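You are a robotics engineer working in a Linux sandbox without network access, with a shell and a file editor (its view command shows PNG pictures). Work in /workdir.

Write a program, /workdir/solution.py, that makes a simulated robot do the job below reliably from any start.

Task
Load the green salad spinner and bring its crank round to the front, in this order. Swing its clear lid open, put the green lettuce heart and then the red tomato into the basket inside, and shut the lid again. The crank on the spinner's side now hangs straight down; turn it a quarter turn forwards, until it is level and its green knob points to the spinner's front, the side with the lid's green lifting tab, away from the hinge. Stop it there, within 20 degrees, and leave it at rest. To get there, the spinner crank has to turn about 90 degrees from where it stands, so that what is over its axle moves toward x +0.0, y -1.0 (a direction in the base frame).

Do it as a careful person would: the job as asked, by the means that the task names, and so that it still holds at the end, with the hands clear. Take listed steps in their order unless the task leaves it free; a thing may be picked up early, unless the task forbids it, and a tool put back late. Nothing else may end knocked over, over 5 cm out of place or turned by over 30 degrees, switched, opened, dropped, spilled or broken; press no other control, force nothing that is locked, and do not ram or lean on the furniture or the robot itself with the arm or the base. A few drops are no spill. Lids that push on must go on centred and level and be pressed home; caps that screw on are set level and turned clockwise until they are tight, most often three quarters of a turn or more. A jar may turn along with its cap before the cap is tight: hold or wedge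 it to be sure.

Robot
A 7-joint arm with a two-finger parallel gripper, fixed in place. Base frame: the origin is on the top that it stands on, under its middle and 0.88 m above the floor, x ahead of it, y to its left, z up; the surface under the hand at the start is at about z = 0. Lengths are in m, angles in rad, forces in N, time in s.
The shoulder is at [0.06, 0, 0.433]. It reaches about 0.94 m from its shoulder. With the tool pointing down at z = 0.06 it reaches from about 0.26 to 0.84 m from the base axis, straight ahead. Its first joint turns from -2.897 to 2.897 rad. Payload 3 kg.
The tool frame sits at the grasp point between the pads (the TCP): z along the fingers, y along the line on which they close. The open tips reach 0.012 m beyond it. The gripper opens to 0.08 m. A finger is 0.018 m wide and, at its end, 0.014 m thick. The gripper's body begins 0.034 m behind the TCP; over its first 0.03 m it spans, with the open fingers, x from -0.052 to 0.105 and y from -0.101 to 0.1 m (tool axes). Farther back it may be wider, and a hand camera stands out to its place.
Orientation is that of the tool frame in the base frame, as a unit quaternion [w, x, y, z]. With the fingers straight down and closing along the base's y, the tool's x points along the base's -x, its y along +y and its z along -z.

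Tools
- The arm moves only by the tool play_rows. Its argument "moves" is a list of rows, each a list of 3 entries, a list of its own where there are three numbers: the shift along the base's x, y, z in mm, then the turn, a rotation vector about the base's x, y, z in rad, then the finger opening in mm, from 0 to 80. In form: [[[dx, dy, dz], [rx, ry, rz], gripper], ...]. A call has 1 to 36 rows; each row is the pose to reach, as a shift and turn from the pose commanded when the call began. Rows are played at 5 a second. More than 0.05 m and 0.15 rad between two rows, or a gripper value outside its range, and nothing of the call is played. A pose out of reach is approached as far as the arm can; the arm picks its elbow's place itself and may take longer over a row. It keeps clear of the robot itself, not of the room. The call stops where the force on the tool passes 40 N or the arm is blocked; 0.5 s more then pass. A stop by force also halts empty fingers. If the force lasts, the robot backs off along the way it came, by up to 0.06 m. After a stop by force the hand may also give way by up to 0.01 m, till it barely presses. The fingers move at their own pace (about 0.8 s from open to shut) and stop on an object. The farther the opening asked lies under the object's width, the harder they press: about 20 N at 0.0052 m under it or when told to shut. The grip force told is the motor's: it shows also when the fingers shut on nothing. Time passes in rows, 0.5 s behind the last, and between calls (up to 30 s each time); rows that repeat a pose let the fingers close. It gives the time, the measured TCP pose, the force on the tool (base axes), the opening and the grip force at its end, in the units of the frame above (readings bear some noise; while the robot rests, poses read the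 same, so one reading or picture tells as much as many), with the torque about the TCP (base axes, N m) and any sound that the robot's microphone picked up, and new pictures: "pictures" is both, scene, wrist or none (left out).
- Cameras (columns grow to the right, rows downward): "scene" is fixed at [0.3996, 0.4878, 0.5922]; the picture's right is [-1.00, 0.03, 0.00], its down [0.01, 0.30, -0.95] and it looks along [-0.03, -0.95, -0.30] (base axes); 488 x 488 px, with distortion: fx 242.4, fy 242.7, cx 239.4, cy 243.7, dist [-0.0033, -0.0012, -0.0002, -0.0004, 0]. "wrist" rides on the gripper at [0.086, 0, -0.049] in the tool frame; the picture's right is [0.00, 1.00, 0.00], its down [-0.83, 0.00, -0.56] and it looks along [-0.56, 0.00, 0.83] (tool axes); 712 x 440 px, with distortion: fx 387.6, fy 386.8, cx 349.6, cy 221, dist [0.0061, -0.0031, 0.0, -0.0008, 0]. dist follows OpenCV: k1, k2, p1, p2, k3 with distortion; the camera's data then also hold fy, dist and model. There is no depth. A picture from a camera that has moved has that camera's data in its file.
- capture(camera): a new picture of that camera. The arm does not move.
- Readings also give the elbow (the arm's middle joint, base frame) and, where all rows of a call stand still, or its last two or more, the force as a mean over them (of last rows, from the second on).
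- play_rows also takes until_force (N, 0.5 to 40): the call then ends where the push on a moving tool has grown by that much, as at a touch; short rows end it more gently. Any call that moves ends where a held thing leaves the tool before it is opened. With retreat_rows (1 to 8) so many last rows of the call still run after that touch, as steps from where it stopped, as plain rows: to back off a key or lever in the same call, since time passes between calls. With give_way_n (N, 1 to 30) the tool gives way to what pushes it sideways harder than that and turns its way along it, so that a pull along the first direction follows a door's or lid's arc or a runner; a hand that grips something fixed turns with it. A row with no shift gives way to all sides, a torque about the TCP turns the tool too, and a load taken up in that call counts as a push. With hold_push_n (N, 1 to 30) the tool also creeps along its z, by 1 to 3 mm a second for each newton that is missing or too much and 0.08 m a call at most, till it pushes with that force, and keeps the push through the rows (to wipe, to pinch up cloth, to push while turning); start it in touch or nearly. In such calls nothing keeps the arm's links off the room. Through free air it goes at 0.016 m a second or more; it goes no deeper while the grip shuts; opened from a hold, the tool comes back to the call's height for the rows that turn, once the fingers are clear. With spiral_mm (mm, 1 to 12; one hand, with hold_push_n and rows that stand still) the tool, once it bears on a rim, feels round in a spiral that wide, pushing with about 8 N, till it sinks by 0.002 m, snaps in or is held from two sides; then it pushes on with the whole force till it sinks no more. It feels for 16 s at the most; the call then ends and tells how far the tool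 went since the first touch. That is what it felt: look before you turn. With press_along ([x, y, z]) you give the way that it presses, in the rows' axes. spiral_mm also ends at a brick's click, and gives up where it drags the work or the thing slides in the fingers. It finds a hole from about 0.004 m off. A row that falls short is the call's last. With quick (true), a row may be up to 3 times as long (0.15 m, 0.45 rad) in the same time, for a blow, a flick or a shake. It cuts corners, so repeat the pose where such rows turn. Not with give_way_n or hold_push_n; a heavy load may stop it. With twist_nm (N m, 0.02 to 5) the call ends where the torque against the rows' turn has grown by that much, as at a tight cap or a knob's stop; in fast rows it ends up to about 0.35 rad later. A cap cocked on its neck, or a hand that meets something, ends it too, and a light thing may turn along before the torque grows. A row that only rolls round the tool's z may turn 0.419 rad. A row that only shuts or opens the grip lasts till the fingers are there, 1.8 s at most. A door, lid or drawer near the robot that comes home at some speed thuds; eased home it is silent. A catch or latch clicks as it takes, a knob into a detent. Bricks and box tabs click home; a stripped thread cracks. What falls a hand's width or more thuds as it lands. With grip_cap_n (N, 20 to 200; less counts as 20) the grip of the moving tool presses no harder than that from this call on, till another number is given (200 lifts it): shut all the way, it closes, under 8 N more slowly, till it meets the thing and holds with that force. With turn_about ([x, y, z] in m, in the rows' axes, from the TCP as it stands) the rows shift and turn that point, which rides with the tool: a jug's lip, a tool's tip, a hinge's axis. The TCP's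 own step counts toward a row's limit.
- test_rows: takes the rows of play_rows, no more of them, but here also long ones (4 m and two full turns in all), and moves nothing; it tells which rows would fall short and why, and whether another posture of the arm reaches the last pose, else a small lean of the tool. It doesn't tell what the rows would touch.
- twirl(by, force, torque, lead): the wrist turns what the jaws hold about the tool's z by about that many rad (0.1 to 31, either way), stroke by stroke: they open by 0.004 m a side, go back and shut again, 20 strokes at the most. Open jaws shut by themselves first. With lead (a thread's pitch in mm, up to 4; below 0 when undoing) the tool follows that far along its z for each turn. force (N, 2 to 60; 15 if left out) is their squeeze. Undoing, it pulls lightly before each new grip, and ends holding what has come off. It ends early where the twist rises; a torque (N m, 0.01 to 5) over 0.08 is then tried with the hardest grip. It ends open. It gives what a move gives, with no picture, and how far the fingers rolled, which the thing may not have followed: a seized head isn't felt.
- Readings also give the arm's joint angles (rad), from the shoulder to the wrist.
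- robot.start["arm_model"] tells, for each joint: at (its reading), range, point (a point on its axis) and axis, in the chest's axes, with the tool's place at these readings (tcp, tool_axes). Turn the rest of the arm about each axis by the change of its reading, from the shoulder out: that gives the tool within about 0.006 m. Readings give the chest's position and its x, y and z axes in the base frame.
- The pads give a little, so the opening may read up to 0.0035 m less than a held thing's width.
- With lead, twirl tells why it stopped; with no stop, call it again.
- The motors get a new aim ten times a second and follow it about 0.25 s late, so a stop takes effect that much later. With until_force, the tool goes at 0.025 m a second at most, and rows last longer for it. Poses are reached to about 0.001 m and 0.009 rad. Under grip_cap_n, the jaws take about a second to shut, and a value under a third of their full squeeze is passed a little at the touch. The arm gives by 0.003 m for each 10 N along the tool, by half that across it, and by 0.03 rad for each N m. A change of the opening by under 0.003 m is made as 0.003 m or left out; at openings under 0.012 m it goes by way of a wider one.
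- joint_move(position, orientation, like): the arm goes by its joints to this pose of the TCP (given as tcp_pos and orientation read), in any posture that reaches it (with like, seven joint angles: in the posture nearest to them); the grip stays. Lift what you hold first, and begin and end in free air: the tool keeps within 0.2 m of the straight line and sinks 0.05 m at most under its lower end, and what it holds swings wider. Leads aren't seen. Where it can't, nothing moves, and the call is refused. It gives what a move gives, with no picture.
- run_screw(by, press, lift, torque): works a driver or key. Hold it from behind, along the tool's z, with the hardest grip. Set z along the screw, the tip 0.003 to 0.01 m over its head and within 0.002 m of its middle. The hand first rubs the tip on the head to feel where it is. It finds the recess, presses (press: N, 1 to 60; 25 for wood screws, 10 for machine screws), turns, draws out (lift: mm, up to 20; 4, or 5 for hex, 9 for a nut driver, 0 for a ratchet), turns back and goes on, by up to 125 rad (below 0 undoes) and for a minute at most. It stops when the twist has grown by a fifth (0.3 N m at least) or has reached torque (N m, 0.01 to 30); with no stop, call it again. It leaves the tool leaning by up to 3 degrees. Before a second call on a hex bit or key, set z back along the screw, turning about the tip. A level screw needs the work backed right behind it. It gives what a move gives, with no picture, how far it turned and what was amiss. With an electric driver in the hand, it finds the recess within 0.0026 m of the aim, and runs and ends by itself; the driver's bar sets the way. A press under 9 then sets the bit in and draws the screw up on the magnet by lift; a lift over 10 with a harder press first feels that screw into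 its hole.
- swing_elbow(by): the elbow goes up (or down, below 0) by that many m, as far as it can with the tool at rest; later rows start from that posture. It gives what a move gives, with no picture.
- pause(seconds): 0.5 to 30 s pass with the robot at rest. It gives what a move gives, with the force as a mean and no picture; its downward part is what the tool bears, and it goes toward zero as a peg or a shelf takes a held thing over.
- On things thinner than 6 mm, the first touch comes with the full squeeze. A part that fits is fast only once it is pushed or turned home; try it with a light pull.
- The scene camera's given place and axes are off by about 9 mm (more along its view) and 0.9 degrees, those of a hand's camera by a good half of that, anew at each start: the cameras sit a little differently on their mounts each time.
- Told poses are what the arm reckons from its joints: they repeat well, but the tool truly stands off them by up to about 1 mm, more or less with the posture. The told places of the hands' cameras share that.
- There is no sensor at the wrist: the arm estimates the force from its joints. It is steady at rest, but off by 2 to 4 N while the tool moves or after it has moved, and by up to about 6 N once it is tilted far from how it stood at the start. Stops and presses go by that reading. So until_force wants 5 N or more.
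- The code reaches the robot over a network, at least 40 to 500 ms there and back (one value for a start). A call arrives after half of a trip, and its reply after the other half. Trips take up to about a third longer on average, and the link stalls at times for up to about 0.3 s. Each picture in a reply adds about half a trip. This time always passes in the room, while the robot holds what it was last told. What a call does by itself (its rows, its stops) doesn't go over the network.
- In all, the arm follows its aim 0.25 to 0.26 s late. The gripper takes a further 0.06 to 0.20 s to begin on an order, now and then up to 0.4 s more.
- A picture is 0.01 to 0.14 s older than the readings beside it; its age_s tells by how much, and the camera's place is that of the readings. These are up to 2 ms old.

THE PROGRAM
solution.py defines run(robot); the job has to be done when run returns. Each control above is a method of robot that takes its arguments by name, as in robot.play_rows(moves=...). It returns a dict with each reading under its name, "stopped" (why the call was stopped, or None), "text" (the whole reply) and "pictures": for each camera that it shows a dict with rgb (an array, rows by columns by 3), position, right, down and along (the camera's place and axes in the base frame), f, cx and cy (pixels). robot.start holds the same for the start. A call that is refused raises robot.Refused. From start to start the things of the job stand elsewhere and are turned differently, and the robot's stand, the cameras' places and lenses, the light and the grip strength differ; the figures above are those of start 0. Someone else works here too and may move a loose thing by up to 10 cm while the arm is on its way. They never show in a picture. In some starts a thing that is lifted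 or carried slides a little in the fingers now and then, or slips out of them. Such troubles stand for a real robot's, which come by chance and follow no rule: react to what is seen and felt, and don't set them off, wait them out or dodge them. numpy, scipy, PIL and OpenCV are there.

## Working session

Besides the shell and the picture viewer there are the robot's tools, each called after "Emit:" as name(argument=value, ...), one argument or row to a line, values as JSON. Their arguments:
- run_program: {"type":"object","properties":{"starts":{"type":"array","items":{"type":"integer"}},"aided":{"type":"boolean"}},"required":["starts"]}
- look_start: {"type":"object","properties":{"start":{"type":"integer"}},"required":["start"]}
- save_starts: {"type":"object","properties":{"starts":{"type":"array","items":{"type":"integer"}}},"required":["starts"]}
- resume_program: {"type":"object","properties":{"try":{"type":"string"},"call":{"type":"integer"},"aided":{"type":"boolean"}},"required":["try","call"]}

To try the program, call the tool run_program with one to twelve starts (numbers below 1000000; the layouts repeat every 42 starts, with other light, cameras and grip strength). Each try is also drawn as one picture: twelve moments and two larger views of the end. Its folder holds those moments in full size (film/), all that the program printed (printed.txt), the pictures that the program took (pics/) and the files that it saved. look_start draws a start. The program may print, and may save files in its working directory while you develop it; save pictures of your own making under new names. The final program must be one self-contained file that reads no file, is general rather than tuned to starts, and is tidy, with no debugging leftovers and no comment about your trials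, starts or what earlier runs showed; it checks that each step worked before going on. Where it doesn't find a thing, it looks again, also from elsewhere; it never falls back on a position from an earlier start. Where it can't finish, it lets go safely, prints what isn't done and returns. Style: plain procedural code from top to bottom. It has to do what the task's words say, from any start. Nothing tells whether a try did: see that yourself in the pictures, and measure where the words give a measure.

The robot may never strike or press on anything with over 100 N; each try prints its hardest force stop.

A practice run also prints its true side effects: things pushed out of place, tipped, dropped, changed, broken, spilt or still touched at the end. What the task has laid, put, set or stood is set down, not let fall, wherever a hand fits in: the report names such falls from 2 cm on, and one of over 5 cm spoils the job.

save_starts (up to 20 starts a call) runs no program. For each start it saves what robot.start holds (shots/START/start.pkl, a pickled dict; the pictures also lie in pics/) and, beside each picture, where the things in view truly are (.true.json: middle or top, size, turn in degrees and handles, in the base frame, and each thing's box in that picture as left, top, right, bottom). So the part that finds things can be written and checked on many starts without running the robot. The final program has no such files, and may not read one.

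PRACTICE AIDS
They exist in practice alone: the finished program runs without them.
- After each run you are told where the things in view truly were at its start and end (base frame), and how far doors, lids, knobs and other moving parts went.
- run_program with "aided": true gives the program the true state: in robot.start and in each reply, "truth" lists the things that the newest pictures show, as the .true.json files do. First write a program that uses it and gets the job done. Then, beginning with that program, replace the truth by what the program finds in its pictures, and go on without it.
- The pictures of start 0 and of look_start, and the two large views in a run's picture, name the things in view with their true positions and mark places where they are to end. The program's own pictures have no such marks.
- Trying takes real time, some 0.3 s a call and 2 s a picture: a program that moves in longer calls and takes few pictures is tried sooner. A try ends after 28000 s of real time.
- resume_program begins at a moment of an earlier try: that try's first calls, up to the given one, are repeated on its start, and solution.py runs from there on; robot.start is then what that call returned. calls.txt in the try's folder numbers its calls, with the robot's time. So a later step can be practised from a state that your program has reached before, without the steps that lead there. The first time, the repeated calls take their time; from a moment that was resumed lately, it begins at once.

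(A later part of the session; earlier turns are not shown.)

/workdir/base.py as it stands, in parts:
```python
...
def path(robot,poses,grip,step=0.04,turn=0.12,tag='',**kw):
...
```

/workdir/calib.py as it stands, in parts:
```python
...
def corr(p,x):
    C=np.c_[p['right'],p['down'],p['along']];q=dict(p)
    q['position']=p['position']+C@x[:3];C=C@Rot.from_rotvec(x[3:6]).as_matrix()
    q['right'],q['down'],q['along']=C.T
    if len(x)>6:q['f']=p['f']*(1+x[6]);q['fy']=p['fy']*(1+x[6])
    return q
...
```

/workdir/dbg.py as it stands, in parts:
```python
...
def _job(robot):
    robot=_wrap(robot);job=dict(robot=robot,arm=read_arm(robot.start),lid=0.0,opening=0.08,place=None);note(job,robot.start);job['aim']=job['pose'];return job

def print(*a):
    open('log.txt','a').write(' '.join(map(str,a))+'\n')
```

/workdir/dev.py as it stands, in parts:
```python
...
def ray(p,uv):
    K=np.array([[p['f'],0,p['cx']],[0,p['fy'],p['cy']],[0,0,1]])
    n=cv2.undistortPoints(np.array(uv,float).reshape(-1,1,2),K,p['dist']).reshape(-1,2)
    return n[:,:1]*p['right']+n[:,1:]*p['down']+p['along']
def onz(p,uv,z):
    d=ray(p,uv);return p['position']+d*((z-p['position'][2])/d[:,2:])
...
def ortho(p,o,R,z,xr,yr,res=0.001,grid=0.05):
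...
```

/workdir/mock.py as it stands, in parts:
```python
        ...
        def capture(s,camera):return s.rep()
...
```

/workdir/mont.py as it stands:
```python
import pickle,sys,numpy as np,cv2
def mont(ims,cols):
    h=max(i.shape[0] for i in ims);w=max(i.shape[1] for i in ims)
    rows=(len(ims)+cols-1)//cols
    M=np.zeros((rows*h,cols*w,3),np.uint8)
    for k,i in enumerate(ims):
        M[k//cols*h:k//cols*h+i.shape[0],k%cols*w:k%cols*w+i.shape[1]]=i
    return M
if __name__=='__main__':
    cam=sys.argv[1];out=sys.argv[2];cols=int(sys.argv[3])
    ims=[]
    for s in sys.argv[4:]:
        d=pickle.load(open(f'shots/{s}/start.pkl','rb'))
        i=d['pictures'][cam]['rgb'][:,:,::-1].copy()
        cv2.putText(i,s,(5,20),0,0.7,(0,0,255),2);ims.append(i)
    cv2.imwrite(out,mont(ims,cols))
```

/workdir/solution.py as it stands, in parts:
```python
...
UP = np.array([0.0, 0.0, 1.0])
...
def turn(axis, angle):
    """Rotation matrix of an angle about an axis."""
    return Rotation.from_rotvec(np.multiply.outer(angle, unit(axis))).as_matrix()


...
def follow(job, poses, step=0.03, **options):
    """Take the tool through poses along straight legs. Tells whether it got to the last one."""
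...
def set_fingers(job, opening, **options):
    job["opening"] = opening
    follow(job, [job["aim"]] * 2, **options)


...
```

Emit:
resume_program(
  try="011_start0",
  call=49,
)

```text
start 0: the program ran to its end; ended at 154 s after 35 calls; force stops 0; side effects: none; picture: runs/012_start0/film.png
truly, at the start (base frame, m): spinner lid middle [0.28, -0.477, 0.168], turned to -0.0 degrees (shut 0.0, open 100.0); lettuce heart middle [0.183, -0.18, 0.024], turned -175.0 degrees; tomato middle [0.544, -0.093, 0.024], turned 118.0 degrees; spinner crank middle [0.08, -0.48, 0.042], turned to 90.0 degrees (shut 0.0, open 360.0); vanilla bottle middle [-0.113, -0.516, 0.735], turned 175.0 degrees; pumpkin can middle [-0.007, -0.535, 0.735], turned -175.0 degrees; sprinkles jar middle [-0.197, -0.516, 0.73], turned -180.0 degrees; pumpkin can middle [0.109, -0.534, 0.735], turned -176.0 degrees; cocoa can middle [0.23, -0.535, 0.74], turned -179.0 degrees; pumpkin middle [-0.064, -0.545, 1.033], turned -177.0 degrees; baking powder can middle [0.339, -0.529, 0.725], turned 177.0 degrees
truly, at the end (base frame, m): spinner lid middle [0.279, -0.624, 0.292], turned to 97.2 degrees (shut 0.0, open 100.0); lettuce heart middle [0.321, -0.506, 0.063], turned -8.0 degrees; spinner basket inside top [0.28, -0.48, 0.049], turned 125.0 degrees; tomato middle [0.237, -0.509, 0.077], turned 57.0 degrees; spinner crank middle [0.08, -0.483, 0.042], turned to 82.9 degrees (shut 0.0, open 360.0); spinner basket middle [0.28, -0.48, 0.085], turned to 414.6 degrees (shut 0.0, open 360.0); salad spinner middle [0.254, -0.49, 0.085], turned 180.0 degrees; citrus press lever middle [0.56, -0.508, 0.367], turned to -74.9 degrees (shut -75.0, open 6.0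); lever citrus press middle [0.56, -0.475, 0.118], turned 180.0 degrees; orange half middle [0.265, -0.238, 0.024], turned 180.0 degrees; chopping board middle [0.3, -0.218, 0.004], turned 180.0 degrees; orange half middle [0.425, -0.238, 0.024], turned 180.0 degrees; orange half middle [0.345, -0.198, 0.024], turned 180.0 degrees; hand coffee mill middle [-0.12, -0.52, 0.095], turned 180.0 degrees; juice glass middle [0.58, -0.28, 0.043], turned 180.0 degrees
truly, parts that move: spinner lid turns from 0 (shut) to 100 (open) degrees: -0 at the start, -0 to 97.2 on the way, 97.2 at the end; spinner crank turns from 0 (shut) to 360 (open) degrees: 90 at the start, 82.9 to 90 on the way, 82.9 at the end; citrus press lever turns from -75 (shut) to 6 (open) degrees: -74.9 at the start, -74.9 to -74.9 on the way, -74.9 at the end; spinner basket turns from 0 (shut) to 360 (open) degrees: 450 at the start, 414.5 to 450 on the way, 414.6 at the end; baking bench third drawer slides from 0 (shut) to 360 (open) mm: 0 at the start, 0 to 0 on the way, 0 at the end; coffee mill drawer slides from 0 (shut) to 85 (open) mm: 0 at the start, 0 to 0 on the way, 0 at the end; baking bench second drawer slides from 0 (shut) to 360 (open) mm: 0 at the start, 0 to 0 on the way, 0 at the end; waffle iron dial turns from 0 (shut) to 60 (open) degrees: 0 at the start, 0 to 0 on the way, 0 at the end
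```

```bash
cd /workdir; cut -c1-190 runs/012_start0/log.txt | sed 's/ q \[[^]]*\]//'; ls runs/012_start0/pics | grep png; cat > /tmp/a.py <<'E'
import sys;sys.path.insert(0,'/workdir')
import cv2,glob
from mont import mont
fs=sorted(glob.glob('/workdir/runs/012_start0/pics/*wrist.png'))[-6:]
cv2.imwrite('/workdir/my/m.png',mont([cv2.resize(cv2.imread(f),None,fx=.7,fy=.7) for f in fs],3))
E
python3 /tmp/a.py
```

```text
#1 play_ t 88.2 p [0.1834, -0.1802, 0.0273] F [0.1, -0.8, -1.2] gap 0.0619 0.1   
#2 play_ t 89.2 p [0.1834, -0.1802, 0.0273] F [0.0, -0.8, -1.1] gap 0.0589 0.1   
#3 play_ t 90.2 p [0.1834, -0.1802, 0.0273] F [0.0, -0.8, -1.1] gap 0.0559 0.2   
#4 play_ t 91.3 p [0.1834, -0.1802, 0.0272] F [0.0, -0.7, -1.2] gap 0.0529 0.1   
#5 play_ t 92.3 p [0.1834, -0.1802, 0.0272] F [0.0, -0.7, -1.1] gap 0.0498 0.1   
#6 play_ t 93.8 p [0.1827, -0.1799, 0.0273] F [-0.3, 1.6, -0.5] gap 0.0447 15.2  stopped in row 2: the held thing left the tool; the commanded p
#7 play_ t 95.8 p [0.2129, -0.1799, 0.2178] F [-0.8, -1.3, -2.0] gap 0.0441 14.1   
#8 joint t 99.4 p [0.2502, -0.3134, 0.2943] F [-1.3, 0.6, -1.0] gap 0.0441 14.4 dlike 0.01  
#9 joint t 101.8 p [0.2725, -0.445, 0.2599] F [0.2, 0.9, 0.3] gap 0.047 0.1 dlike 0.00  {'heard': 'thud'}
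#11 play_ t 103.8 p [0.2725, -0.4453, 0.1496] F [-0.7, 0.6, 1.3] gap 0.047 0.0   
#12 play_ t 108.2 p [0.2723, -0.4448, 0.0952] F [-0.4, -1.1, 1.0] gap 0.047 0.1   
#13 play_ t 109.4 p [0.2723, -0.4448, 0.0951] F [-0.2, -1.0, 0.6] gap 0.0589 0.1   
#14 play_ t 113.7 p [0.272, -0.4447, 0.2601] F [-0.6, 0.0, 0.0] gap 0.0589 0.1   
#15 play_ t 115.1 p [0.272, -0.4447, 0.2601] F [-0.7, 0.0, -0.2] gap 0.0799 0.1   
True
#16 joint t 118.0 p [0.3254, -0.2091, 0.2314] F [-0.8, 0.3, 0.0] gap 0.0799 0.1 dlike 0.01  
#17 joint t 119.4 p [0.4327, -0.1835, 0.1846] F [-1.4, 0.3, -1.2] gap 0.0799 0.2 dlike 0.01  
#18 joint t 120.8 p [0.5439, -0.0927, 0.1696] F [-0.5, -0.5, -0.5] gap 0.0799 0.1 dlike 0.01  
#19 play_ t 122.9 p [0.5448, -0.093, 0.0287] F [-0.8, -2.5, 2.0] gap 0.0799 0.0   
#20 play_ t 124.1 p [0.5438, -0.0929, 0.0288] F [-1.5, -3.0, 0.9] gap 0.068 0.1   
#21 play_ t 125.3 p [0.5438, -0.0929, 0.0288] F [-1.5, -3.0, 0.9] gap 0.065 0.1   
#22 play_ t 126.3 p [0.5438, -0.0929, 0.0287] F [-1.5, -3.0, 0.9] gap 0.062 0.0   
#23 play_ t 127.3 p [0.5438, -0.0929, 0.0287] F [-1.4, -3.0, 1.0] gap 0.0582 2.5   
#24 play_ t 129.1 p [0.5438, -0.0929, 0.0287] F [-1.4, -3.0, 1.0] gap 0.0573 4.4   
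#25 play_ t 130.8 p [0.5437, -0.0929, 0.0287] F [-1.2, -3.0, 0.9] gap 0.0554 10.4   
#26 play_ t 133.0 p [0.5435, -0.0926, 0.2202] F [-0.1, -2.1, -1.0] gap 0.0556 10.8   
#27 joint t 137.1 p [0.4286, -0.3207, 0.4394] F [0.5, -0.3, -0.1] gap 0.0556 10.6 dlike 0.01  
#28 joint t 138.5 p [0.3782, -0.4195, 0.317] F [1.7, -1.5, -0.3] gap 0.0556 10.8 dlike 0.07  
#29 joint t 140.1 p [0.2722, -0.5143, 0.2598] F [1.7, -0.3, -1.3] gap 0.0556 10.9 dlike 0.02  
#31 play_ t 142.1 p [0.2722, -0.5148, 0.1499] F [-0.8, 0.4, -0.5] gap 0.0556 11.0   
#32 play_ t 146.6 p [0.2717, -0.515, 0.0951] F [-2.1, -1.0, -0.4] gap 0.0556 10.0   
#33 play_ t 147.8 p [0.2718, -0.514, 0.0956] F [-2.6, 0.8, -0.9] gap 0.0676 0.0   
#34 play_ t 152.9 p [0.2721, -0.5156, 0.2599] F [1.3, -1.0, -0.2] gap 0.0676 0.0   
#35 play_ t 154.3 p [0.2721, -0.5156, 0.2599] F [1.3, -1.0, -0.2] gap 0.0797 0.1   
True
070_wrist.png
075_wrist.png
079_wrist.png
095_wrist.png
100_wrist.png
104_wrist.png
```

View /workdir/my/m.png

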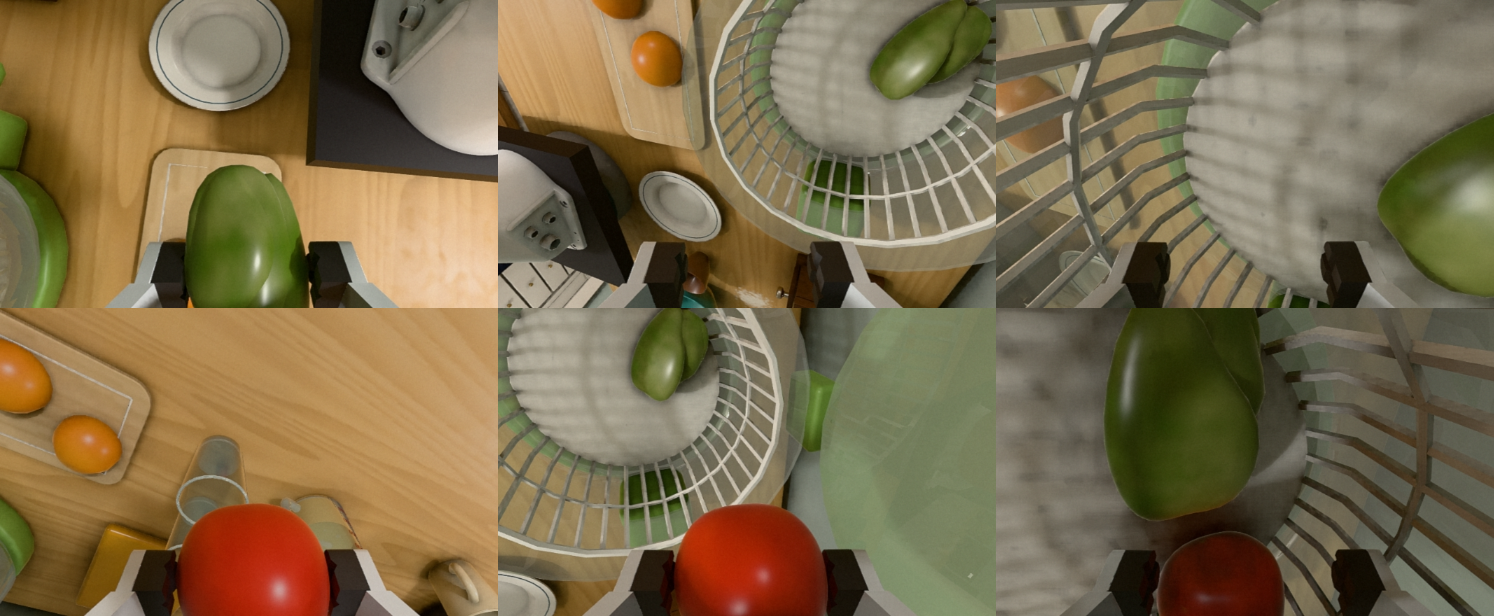

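```bash
cd /workdir; cat > exp4.py <<'E'
def run(robot):
    job=_job(robot);robot=job['robot']
    for g in (50,49,48,47,46,45,44):
        set_fingers(job,0.056)
        job['opening']=g/1000;follow(job,[job['aim']])
        if job['reply']['stopped']:print(job['reply']['text'][:600])
        robot.pause(seconds=1);robot.pause(seconds=2)
        r=robot.capture(camera='wrist');t=r['truth'];t=t['things'] if isinstance(t,dict) else t
        print(g,[x for x in t if 'lettuce' in x['name']])
E
cat src/*.py dbg.py exp4.py > solution.py
```

```text
(no output)
```

Emit:
resume_program(
  try="011_start0",
  call=49,
  aided=true,
)

```text
start 0: the program ran to its end; ended at 137 s after 35 calls; force stops 0; side effects: lettuce is still touched; picture: runs/013_start0/film.png
truly, at the start (base frame, m): spinner lid middle [0.28, -0.477, 0.168], turned to -0.0 degrees (shut 0.0, open 100.0); lettuce heart middle [0.183, -0.18, 0.024], turned -175.0 degrees; tomato middle [0.544, -0.093, 0.024], turned 118.0 degrees; spinner crank middle [0.08, -0.48, 0.042], turned to 90.0 degrees (shut 0.0, open 360.0); vanilla bottle middle [-0.113, -0.516, 0.735], turned 175.0 degrees; pumpkin can middle [-0.007, -0.535, 0.735], turned -175.0 degrees; sprinkles jar middle [-0.197, -0.516, 0.73], turned -180.0 degrees; pumpkin can middle [0.109, -0.534, 0.735], turned -176.0 degrees; cocoa can middle [0.23, -0.535, 0.74], turned -179.0 degrees; pumpkin middle [-0.064, -0.545, 1.033], turned -177.0 degrees; baking powder can middle [0.339, -0.529, 0.725], turned 177.0 degrees
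truly, at the end (base frame, m): spinner lid middle [0.279, -0.624, 0.292], turned to 97.2 degrees (shut 0.0, open 100.0); lettuce heart middle [0.183, -0.18, 0.024], turned -175.0 degrees; tomato middle [0.544, -0.093, 0.024], turned 118.0 degrees; spinner crank middle [0.08, -0.479, 0.042], turned to 90.0 degrees (shut 0.0, open 360.0); orange half middle [0.265, -0.238, 0.024], turned 180.0 degrees; chopping board middle [0.3, -0.218, 0.004], turned 180.0 degrees; orange half middle [0.345, -0.198, 0.024], turned 180.0 degrees; baking bench third drawer middle [0.181, -0.109, -0.135], slid to 0.0 (shut 0.0, open 0.36); side plate middle [0.0, -0.23, 0.011], turned 180.0 degrees; orange half middle [0.425, -0.238, 0.024], turned 180.0 degrees; salad spinner middle [0.254, -0.49, 0.085], turned 180.0 degrees; spinner basket middle [0.28, -0.48, 0.085], turned to 450.0 degrees (shut 0.0, open 360.0); juice glass middle [0.56, -0.185, 0.043], turned 180.0 degrees; juice glass middle [0.58, -0.28, 0.043], turned 180.0 degrees; coffee mill drawer middle [-0.12, -0.491, 0.035], slid to 0.0 (shut 0.0, open 0.085)
truly, parts that move: spinner lid turns from 0 (shut) to 100 (open) degrees: -0 at the start, -0 to 97.2 on the way, 97.2 at the end; spinner crank turns from 0 (shut) to 360 (open) degrees: 90 at the start, 90 to 90 on the way, 90 at the end; baking bench third drawer slides from 0 (shut) to 360 (open) mm: 0 at the start, 0 to 0 on the way, 0 at the end; spinner basket turns from 0 (shut) to 360 (open) degrees: 450 at the start, 450 to 450 on the way, 450 at the end; coffee mill drawer slides from 0 (shut) to 85 (open) mm: 0 at the start, 0 to 0 on the way, 0 at the end
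```

```bash
cd /workdir; cut -c1-700 runs/013_start0/log.txt | sed 's/ q \[[^]]*\]//'
```

```text
#1 play_ t 88.4 p [0.1834, -0.1802, 0.0273] F [0.1, -0.8, -1.1] gap 0.0559 0.1   
#2 play_ t 89.4 p [0.1834, -0.1802, 0.0273] F [0.1, -0.7, -1.1] gap 0.0498 0.1   
#3 pause t 91.0 p [0.1834, -0.1802, 0.0273] F [0.0, -0.7, -1.2] gap 0.0498 0.2   
#4 pause t 93.6 p [0.1834, -0.1802, 0.0273] F [0.0, -0.7, -1.2] gap 0.0498 0.1   
50 [{'name': 'lettuce heart', 'centre': [0.183, -0.18, 0.024], 'size': [0.081, 0.05, 0.034], 'yaw': -175.0, 'tilt': 8, 'foot_top_z': [0.001, 0.047]}]
#6 play_ t 95.0 p [0.1834, -0.1802, 0.0273] F [0.0, -0.7, -1.1] gap 0.0559 0.1   
#7 play_ t 96.0 p [0.1835, -0.1801, 0.0272] F [0.7, -1.1, -0.4] gap 0.0493 1.0   
#8 pause t 97.6 p [0.1834, -0.1801, 0.0272] F [0.6, -1.1, -0.4] gap 0.0491 0.6   
#9 pause t 100.2 p [0.1834, -0.1801, 0.0272] F [0.5, -1.2, -0.4] gap 0.0491 0.2   
49 [{'name': 'lettuce heart', 'centre': [0.183, -0.18, 0.024], 'size': [0.081, 0.05, 0.034], 'yaw': -175.0, 'tilt': 8, 'foot_top_z': [0.001, 0.047]}]
#11 play_ t 101.6 p [0.1835, -0.1801, 0.0272] F [0.6, -1.2, -0.4] gap 0.0561 0.1   
#12 play_ t 103.1 p [0.1835, -0.1801, 0.0271] F [0.6, -1.1, -0.2] gap 0.0479 2.4  stopped in row 1: the held thing left the tool; the commanded pose is now the me 
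time: 103.1
tcp_pos: [0.1835, -0.1801, 0.0271]
orientation: [-0.382, -0.041, 0.923, -0.019]
wrist_force: [0.6, -1.1, -0.2]
mean force: [0.57, -1.16, -0.37]
moment: [0.31, 0.05, -0.1]
finger_gap: 0.0479
finger_force: 2.4
joint angles: [-0.597, 0.681, -0.101, 2.637, -0.876, 0.62, 0.136]
elbow: [0.2721, -0.1551, 0.627]
joints allow a turn about the tool's z of: [3.316, -4.014]
chest position: [-0.0002, -0.0001, 0.433]
chest axes: [[1.0, 0.0, 0.0], [0.0, 1.0, 0.0], [0.0, 0.0, 1.0]]
stopped in row 1: the held thing left the tool; the commanded pose is now the measured one
#13 pause t 104.7 p [0.1835, -0.1801, 0.0271] F [0.5, -1.1, -0.5] gap 0.0479 2.4   
#14 pause t 107.3 p [0.1835, -0.1801, 0.0271] F [0.5, -1.2, -0.5] gap 0.0479 2.7   
48 [{'name': 'lettuce heart', 'centre': [0.183, -0.18, 0.024], 'size': [0.081, 0.05, 0.034], 'yaw': -175.0, 'tilt': 8, 'foot_top_z': [0.001, 0.047]}]
#16 play_ t 108.7 p [0.1835, -0.1801, 0.0271] F [0.6, -1.2, -0.4] gap 0.0559 0.0   
#17 play_ t 110.1 p [0.1835, -0.1801, 0.0271] F [0.5, -1.2, -0.2] gap 0.0477 3.6  stopped in row 1: the held thing left the tool; the commanded pose is now the me 
time: 110.1
tcp_pos: [0.1835, -0.1801, 0.0271]
orientation: [-0.382, -0.041, 0.923, -0.019]
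wrist_force: [0.5, -1.2, -0.2]
mean force: [0.54, -1.18, -0.31]
moment: [0.28, 0.04, -0.08]
finger_gap: 0.0477
finger_force: 3.6
joint angles: [-0.597, 0.681, -0.101, 2.637, -0.876, 0.62, 0.136]
elbow: [0.2721, -0.1551, 0.627]
joints allow a turn about the tool's z of: [3.316, -4.014]
chest position: [-0.0002, -0.0001, 0.433]
chest axes: [[1.0, 0.0, 0.0], [0.0, 1.0, 0.0], [0.0, 0.0, 1.0]]
stopped in row 1: the held thing left the tool; the commanded pose is now the measured one
#18 pause t 111.7 p [0.1835, -0.1801, 0.0271] F [0.4, -1.2, -0.2] gap 0.0479 2.8   
#19 pause t 114.3 p [0.1835, -0.18, 0.0271] F [0.5, -1.2, -0.2] gap 0.0479 3.4   
47 [{'name': 'lettuce heart', 'centre': [0.183, -0.18, 0.024], 'size': [0.081, 0.05, 0.034], 'yaw': -175.0, 'tilt': 8, 'foot_top_z': [0.001, 0.047]}]
#21 play_ t 115.7 p [0.1835, -0.18, 0.027] F [0.5, -1.2, -0.4] gap 0.0559 0.1   
#22 play_ t 117.7 p [0.1836, -0.18, 0.027] F [0.5, -1.3, -0.3] gap 0.0475 4.0   
#23 pause t 119.3 p [0.1836, -0.18, 0.027] F [0.5, -1.3, -0.2] gap 0.0475 3.2   
#24 pause t 121.9 p [0.1836, -0.18, 0.027] F [0.5, -1.2, -0.3] gap 0.0475 3.8   
46 [{'name': 'lettuce heart', 'centre': [0.183, -0.18, 0.024], 'size': [0.081, 0.05, 0.034], 'yaw': -175.0, 'tilt': 8, 'foot_top_z': [0.001, 0.047]}]
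#26 play_ t 123.5 p [0.1835, -0.18, 0.0269] F [0.6, -1.2, -0.3] gap 0.0564 0.0   
#27 play_ t 125.3 p [0.1836, -0.1799, 0.027] F [0.5, -1.2, -0.1] gap 0.0465 5.1   
#28 pause t 126.9 p [0.1836, -0.1799, 0.027] F [0.6, -1.2, -0.1] gap 0.0465 5.3   
#29 pause t 129.6 p [0.1836, -0.1799, 0.027] F [0.6, -1.2, -0.1] gap 0.0465 5.3   
45 [{'name': 'lettuce heart', 'centre': [0.183, -0.18, 0.024], 'size': [0.081, 0.05, 0.034], 'yaw': -175.0, 'tilt': 8, 'foot_top_z': [0.001, 0.047]}]
#31 play_ t 131.1 p [0.1836, -0.1799, 0.0269] F [0.6, -1.2, -0.3] gap 0.0566 0.0   
#32 play_ t 132.8 p [0.1836, -0.1799, 0.0269] F [0.5, -1.3, -0.2] gap 0.0459 7.7   
#33 pause t 134.4 p [0.1836, -0.1799, 0.0269] F [0.6, -1.2, -0.1] gap 0.0459 7.3   
#34 pause t 137.0 p [0.1836, -0.1799, 0.0269] F [0.7, -1.1, -0.1] gap 0.0459 7.3   
44 [{'name': 'lettuce heart', 'centre': [0.183, -0.18, 0.024], 'size': [0.081, 0.05, 0.034], 'yaw': -175.0, 'tilt': 8, 'foot_top_z': [0.001, 0.047]}]
```

```bash
cd /workdir; cat > exp4.py <<'E'
def run(robot):
    job=_job(robot);robot=job['robot']
    for rows,seq in ((2,(47,)),(1,(50,47)),(2,(50,47)),(2,(53,50,47)),(2,(44,)),(2,(52,44)),(2,(50,44)),(2,(48,44)),(1,(49,46,43)),(2,(42,)),(2,(44,)),(3,(45,))):
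        set_fingers(job,0.064);o=[]
        for g in seq:
            job['opening']=g/1000;follow(job,[job['aim']]*rows);r=job['reply']
            o.append((g,r['finger_gap'],r['finger_force'],bool(r['stopped'])))
        r=robot.pause(seconds=1);print('SEQ',rows,o,r['finger_gap'],r['finger_force'])
    p,R=job['aim']
    for k in range(3):
        follow(job,[(p+[0.03,0,0.04],R),(p+[0.03,0,0.1],R),(p+[0.13,0,0.1],turn(UP,0.5)@R),(p+[0.03,0,0.1],R),(p+[0.03,0,0.04],R)]);r=job['reply'];print('SEQ carry',r['finger_gap'],r['finger_force'],r['stopped'])
E
cat src/*.py dbg.py exp4.py > solution.py
```

```text
(no output)
```

Emit:
resume_program(
  try="011_start0",
  call=49,
)

```text
start 0: the program ran to its end; ended at 164 s after 48 calls; force stops 0; side effects: lettuce is still touched; picture: runs/014_start0/film.png
truly, at the start (base frame, m): spinner lid middle [0.28, -0.477, 0.168], turned to -0.0 degrees (shut 0.0, open 100.0); lettuce heart middle [0.183, -0.18, 0.024], turned -175.0 degrees; tomato middle [0.544, -0.093, 0.024], turned 118.0 degrees; spinner crank middle [0.08, -0.48, 0.042], turned to 90.0 degrees (shut 0.0, open 360.0); vanilla bottle middle [-0.113, -0.516, 0.735], turned 175.0 degrees; pumpkin can middle [-0.007, -0.535, 0.735], turned -175.0 degrees; sprinkles jar middle [-0.197, -0.516, 0.73], turned -180.0 degrees; pumpkin can middle [0.109, -0.534, 0.735], turned -176.0 degrees; cocoa can middle [0.23, -0.535, 0.74], turned -179.0 degrees; pumpkin middle [-0.064, -0.545, 1.033], turned -177.0 degrees; baking powder can middle [0.339, -0.529, 0.725], turned 177.0 degrees
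truly, at the end (base frame, m): spinner lid middle [0.279, -0.624, 0.292], turned to 97.2 degrees (shut 0.0, open 100.0); lettuce heart middle [0.213, -0.179, 0.063], turned -176.0 degrees; tomato middle [0.544, -0.093, 0.024], turned 118.0 degrees; spinner crank middle [0.08, -0.479, 0.042], turned to 90.0 degrees (shut 0.0, open 360.0); orange half middle [0.265, -0.238, 0.024], turned 180.0 degrees; chopping board middle [0.3, -0.218, 0.004], turned 180.0 degrees; orange half middle [0.345, -0.198, 0.024], turned 180.0 degrees; baking bench third drawer middle [0.181, -0.109, -0.135], slid to 0.0 (shut 0.0, open 0.36); orange half middle [0.425, -0.238, 0.024], turned 180.0 degrees; side plate middle [0.0, -0.23, 0.011], turned 180.0 degrees; salad spinner middle [0.254, -0.49, 0.085], turned 180.0 degrees; spinner basket middle [0.28, -0.48, 0.085], turned to 450.0 degrees (shut 0.0, open 360.0); juice glass middle [0.56, -0.185, 0.043], turned 180.0 degrees; juice glass middle [0.58, -0.28, 0.043], turned 180.0 degrees
truly, parts that move: spinner lid turns from 0 (shut) to 100 (open) degrees: -0 at the start, -0 to 97.2 on the way, 97.2 at the end; spinner crank turns from 0 (shut) to 360 (open) degrees: 90 at the start, 90 to 90 on the way, 90 at the end; baking bench third drawer slides from 0 (shut) to 360 (open) mm: 0 at the start, 0 to 0 on the way, 0 at the end; spinner basket turns from 0 (shut) to 360 (open) degrees: 450 at the start, 450 to 450 on the way, 450 at the end; coffee mill drawer slides from 0 (shut) to 85 (open) mm: 0 at the start, 0 to 0 on the way, 0 at the end
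```

```bash
cd /workdir; grep SEQ runs/014_start0/log.txt
```

```text
SEQ 2 [(47, 0.0444, 14.1, True)] 0.0441 13.7
SEQ 1 [(50, 0.0501, 0.1, False), (47, 0.044, 13.8, True)] 0.0475 0.2
SEQ 2 [(50, 0.0504, 0.0, False), (47, 0.047, 2.2, True)] 0.047 2.3
SEQ 2 [(53, 0.0531, 0.1, False), (50, 0.05, 0.1, False), (47, 0.044, 13.3, True)] 0.044 13.1
SEQ 2 [(44, 0.0456, 5.7, False)] 0.0456 5.3
SEQ 2 [(52, 0.0517, 0.0, False), (44, 0.0456, 5.6, False)] 0.0456 5.3
SEQ 2 [(50, 0.0497, 0.0, False), (44, 0.0455, 5.1, False)] 0.0455 5.4
SEQ 2 [(48, 0.0479, 1.2, False), (44, 0.0455, 5.1, False)] 0.0455 4.8
SEQ 1 [(49, 0.0496, 0.1, False), (46, 0.0468, 2.7, False), (43, 0.0448, 7.5, False)] 0.0448 7.7
SEQ 2 [(42, 0.0445, 7.9, False)] 0.0445 8.3
SEQ 2 [(44, 0.0455, 4.9, False)] 0.0455 4.5
SEQ 3 [(45, 0.043, 15.1, True)] 0.0428 14.6
SEQ carry 0.0427 14.6 None
SEQ carry 0.0427 13.9 None
SEQ carry 0.0427 14.6 None
```

```bash
cd /workdir; cat > exp4.py <<'E'
def run(robot):
    job=_job(robot);robot=job['robot']
    for seq in [(43,),(42,),(41,),(44,41),(45,42),(40,),(46,43,40)]*3+[(39,),(38,),(37,)]:
        set_fingers(job,0.08);o=[]
        for g in seq:
            job['opening']=g/1000;follow(job,[job['aim']]*2);r=job['reply']
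            o.append((g,r['finger_gap'],r['finger_force'],bool(r['stopped'])))
        print('SEQ',o)
E
cat src/*.py dbg.py exp4.py > solution.py
```

```text
(no output)
```

Emit:
resume_program(
  try="011_start0",
  call=49,
)

```text
start 0: the program ran to its end; ended at 186 s after 60 calls; force stops 0; side effects: lettuce broken; lettuce is still touched; picture: runs/015_start0/film.png
truly, at the start (base frame, m): spinner lid middle [0.28, -0.477, 0.168], turned to -0.0 degrees (shut 0.0, open 100.0); lettuce heart middle [0.183, -0.18, 0.024], turned -175.0 degrees; tomato middle [0.544, -0.093, 0.024], turned 118.0 degrees; spinner crank middle [0.08, -0.48, 0.042], turned to 90.0 degrees (shut 0.0, open 360.0); vanilla bottle middle [-0.113, -0.516, 0.735], turned 175.0 degrees; pumpkin can middle [-0.007, -0.535, 0.735], turned -175.0 degrees; sprinkles jar middle [-0.197, -0.516, 0.73], turned -180.0 degrees; pumpkin can middle [0.109, -0.534, 0.735], turned -176.0 degrees; cocoa can middle [0.23, -0.535, 0.74], turned -179.0 degrees; pumpkin middle [-0.064, -0.545, 1.033], turned -177.0 degrees; baking powder can middle [0.339, -0.529, 0.725], turned 177.0 degrees
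truly, at the end (base frame, m): spinner lid middle [0.279, -0.624, 0.292], turned to 97.2 degrees (shut 0.0, open 100.0); lettuce heart middle [0.183, -0.18, 0.024], turned -176.0 degrees; tomato middle [0.544, -0.093, 0.024], turned 118.0 degrees; spinner crank middle [0.08, -0.479, 0.042], turned to 90.0 degrees (shut 0.0, open 360.0); orange half middle [0.265, -0.238, 0.024], turned 180.0 degrees; chopping board middle [0.3, -0.218, 0.004], turned 180.0 degrees; orange half middle [0.345, -0.198, 0.024], turned 180.0 degrees; baking bench third drawer middle [0.181, -0.109, -0.135], slid to 0.0 (shut 0.0, open 0.36); side plate middle [0.0, -0.23, 0.011], turned 180.0 degrees; orange half middle [0.425, -0.238, 0.024], turned 180.0 degrees; salad spinner middle [0.254, -0.49, 0.085], turned 180.0 degrees; spinner basket middle [0.28, -0.48, 0.085], turned to 450.0 degrees (shut 0.0, open 360.0); juice glass middle [0.56, -0.185, 0.043], turned 180.0 degrees; juice glass middle [0.58, -0.28, 0.043], turned 180.0 degrees; coffee mill drawer middle [-0.12, -0.491, 0.035], slid to 0.0 (shut 0.0, open 0.085)
truly, parts that move: spinner lid turns from 0 (shut) to 100 (open) degrees: -0 at the start, -0 to 97.2 on the way, 97.2 at the end; spinner crank turns from 0 (shut) to 360 (open) degrees: 90 at the start, 90 to 90 on the way, 90 at the end; baking bench third drawer slides from 0 (shut) to 360 (open) mm: 0 at the start, 0 to 0 on the way, 0 at the end; spinner basket turns from 0 (shut) to 360 (open) degrees: 450 at the start, 450 to 450 on the way, 450 at the end; coffee mill drawer slides from 0 (shut) to 85 (open) mm: 0 at the start, 0 to 0 on the way, 0 at the end
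```

```bash
cd /workdir; grep SEQ runs/015_start0/log.txt
```

```text
SEQ [(43, 0.0454, 9.7, False)]
SEQ [(42, 0.0448, 10.7, False)]
SEQ [(41, 0.0444, 12.2, False)]
SEQ [(44, 0.0456, 5.8, False), (41, 0.0437, 10.8, False)]
SEQ [(45, 0.0428, 15.3, True), (42, 0.044, 6.6, False)]
SEQ [(40, 0.0431, 10.5, False)]
SEQ [(46, 0.0428, 12.4, True), (43, 0.0447, 5.1, False), (40, 0.0431, 10.7, False)]
SEQ [(43, 0.0444, 5.2, False)]
SEQ [(42, 0.044, 7.0, False)]
SEQ [(41, 0.0435, 7.9, False)]
SEQ [(44, 0.0433, 18.0, True), (41, 0.0433, 8.0, False)]
SEQ [(45, 0.0449, 2.6, True), (42, 0.0435, 7.4, False)]
SEQ [(40, 0.0426, 11.2, False)]
SEQ [(46, 0.0461, 0.7, False), (43, 0.0442, 6.3, False), (40, 0.0426, 10.7, False)]
SEQ [(43, 0.0444, 3.5, False)]
SEQ [(42, 0.0437, 5.0, False)]
SEQ [(41, 0.043, 7.7, False)]
SEQ [(44, 0.0423, 15.5, True), (41, 0.0431, 7.7, False)]
SEQ [(45, 0.0421, 13.3, True), (42, 0.0435, 7.1, False)]
SEQ [(40, 0.0426, 10.8, False)]
SEQ [(46, 0.0461, 1.0, False), (43, 0.044, 2.3, True), (40, 0.0427, 8.7, False)]
SEQ [(39, 0.0421, 12.5, False)]
SEQ [(38, 0.042, 11.9, False)]
SEQ [(37, 0.0409, 17.0, False)]
```

```bash
cd /workdir
grep -ho '{"name": "[a-z ]*mill[^}]*}' shots/*/pics/*.true.json | sort | uniq | awk 'NR%9==1' | cut -c1-260| head -8; grep -ho '{"name": "\(juice glass\|measuring jug\|orange half\|salad spinner\|lever citrus press\|side plate\)[^}]*}' shots/0/pics/*.true.json shots/4/pics/*.true.json | cut -c1-200; cat > /tmp/a.py <<'E'
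import sys;sys.path.insert(0,'/workdir')
import cv2,glob,pickle
from mont import mont
fs=sorted(glob.glob('/workdir/runs/011_start0/shot_*.pkl'));print([f[-14:] for f in fs])
fs=[f for f in fs if 'crank' in f or 'spinner' in f]
cv2.imwrite('/workdir/my/m.png',mont([pickle.load(open(f,'rb'))['pic']['rgb'][:,:,::-1] for f in fs],2))
E
python3 /tmp/a.py
```

```text
['t_01_first.pkl', '02_spinner.pkl', '03_spinner.pkl', 't_04_scene.pkl', 'hot_05_lid.pkl', 'hot_06_lid.pkl', 'hot_07_lid.pkl', 'hot_08_lid.pkl', 'hot_09_lid.pkl', 'hot_10_lid.pkl', '11_lettuce.pkl', '12_lettuce.pkl', '13_lettuce.pkl', '_14_basket.pkl', '_15_tomato.pkl', '_16_tomato.pkl', '_17_tomato.pkl', '_18_basket.pkl', 'hot_19_lid.pkl', 'hot_20_lid.pkl', 'hot_21_lid.pkl', 'hot_22_lid.pkl', 'hot_23_lid.pkl', 'hot_24_lid.pkl', 't_25_crank.pkl', 't_26_crank.pkl']
```

View /workdir/my/m.png

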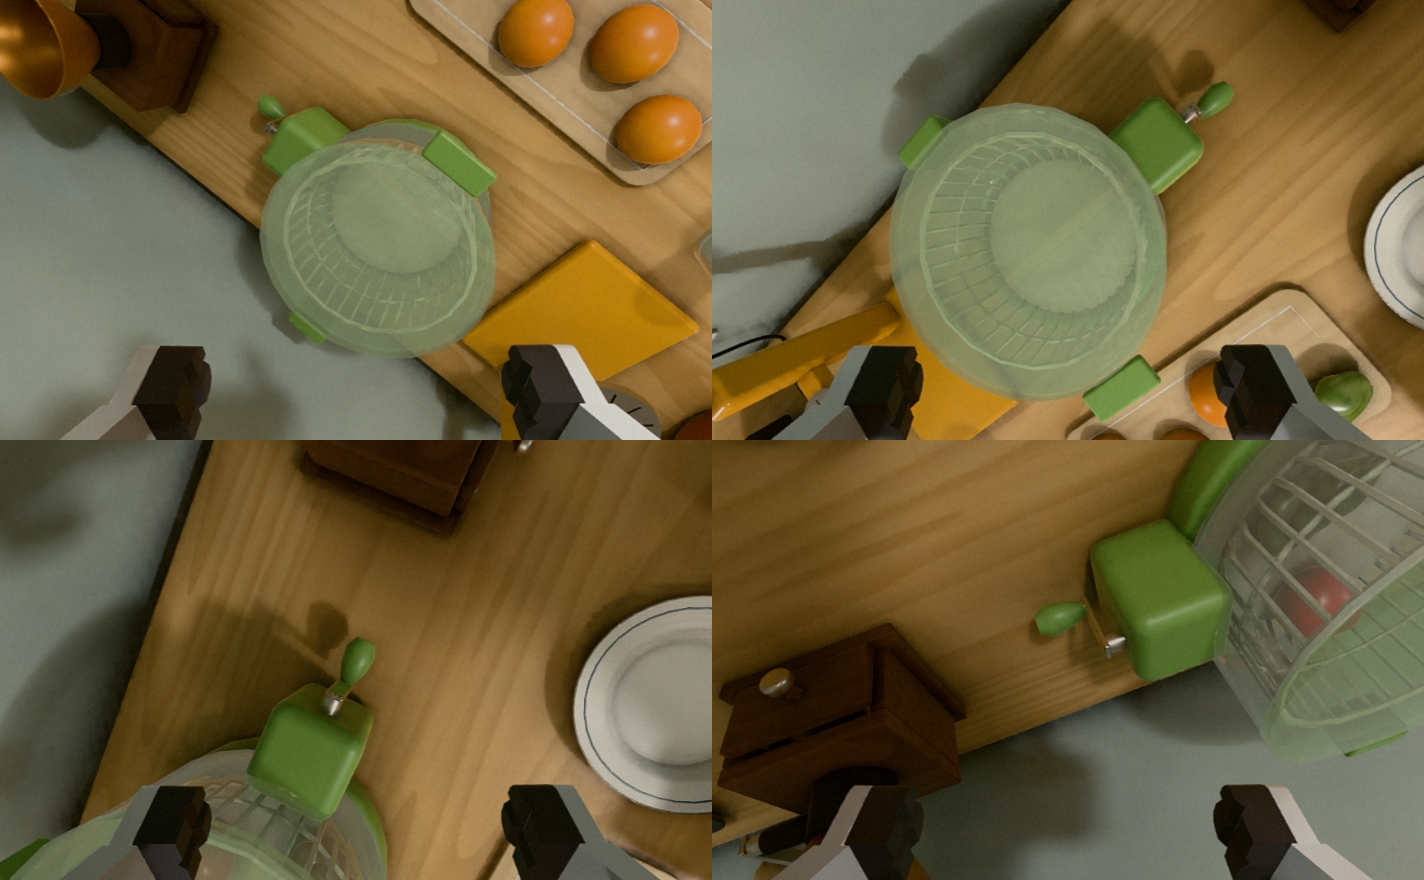

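```bash
cd /workdir; cat calib.py | sed -n 1,60p | grep -A8 "def corr"; cat > /tmp/a.py <<'E'
import sys;sys.path.insert(0,'/workdir')
import cv2,glob,pickle,numpy as np,dev
from scipy.spatial.transform import Rotation as Ro
np.set_printoptions(precision=3,suppress=True)
he=np.load('/workdir/my/he0.npy');print(he)
from calib import corr
def L(n):
    d=pickle.load(open(glob.glob('/workdir/runs/011_start0/shot_%02d*'%n)[0],'rb'));p=d['pic']
    for k in('position','right','down','along','dist'):p[k]=np.array(p[k],float)
    return corr(p,he)
o=np.array([.28,-.48,0])
a,b,c=L(25),L(26),L(2)
print(L(2).keys())
for p,uv,z in((a,(452,93),0.005),(a,(302,30),0.005),(b,(178,184),0.0),(b,(253,277),0.01),(c,(218,27),0.005),(c,(185,110),0.005)):print(dev.onz(p,uv,z)-o)
def onv(p,uv,v):
    d=dev.ray(p,uv)[0];return p['position']+d*((v+o[1]-p['position'][1])/d[1])-o
print(onv(b,(198,273),0.01),onv(b,(250,338),-0.09))
ims=[dev.ortho(p,o,np.eye(3),z,(-0.27,-0.09),(-0.06,0.06),0.00025,0.01) for p,z in((a,0.032),(L(3),0.032),(a,0.097),(L(3),0.097))]
from mont import mont
cv2.imwrite('/workdir/my/m.png',mont(ims,2))
E
python3 /tmp/a.py
```

```text
def corr(p,x):
    C=np.c_[p['right'],p['down'],p['along']];q=dict(p)
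    q['position']=p['position']+C@x[:3];C=C@Rot.from_rotvec(x[3:6]).as_matrix()
    q['right'],q['down'],q['along']=C.T
    if len(x)>6:q['f']=p['f']*(1+x[6]);q['fy']=p['fy']*(1+x[6])
    return q
def handeye(P,nf=7):
    sift=cv2.SIFT_create(3000,contrastThreshold=0.01);F=[]
    for p in P:
[-0.003 -0.001 -0.005 -0.01   0.004  0.001]
dict_keys(['position', 'right', 'down', 'along', 'f', 'cx', 'cy', 'fy', 'dist', 'model', 'age_s', 'rgb'])
[[-0.334  0.03   0.005]]
[[-0.334 -0.109  0.005]]
[[-0.333  0.028  0.   ]]
[[-0.334 -0.111  0.01 ]]
[[-0.332  0.03   0.005]]
[[-0.332 -0.104  0.005]]
[-0.329  0.01   0.076] [-0.337 -0.09   0.086]
```

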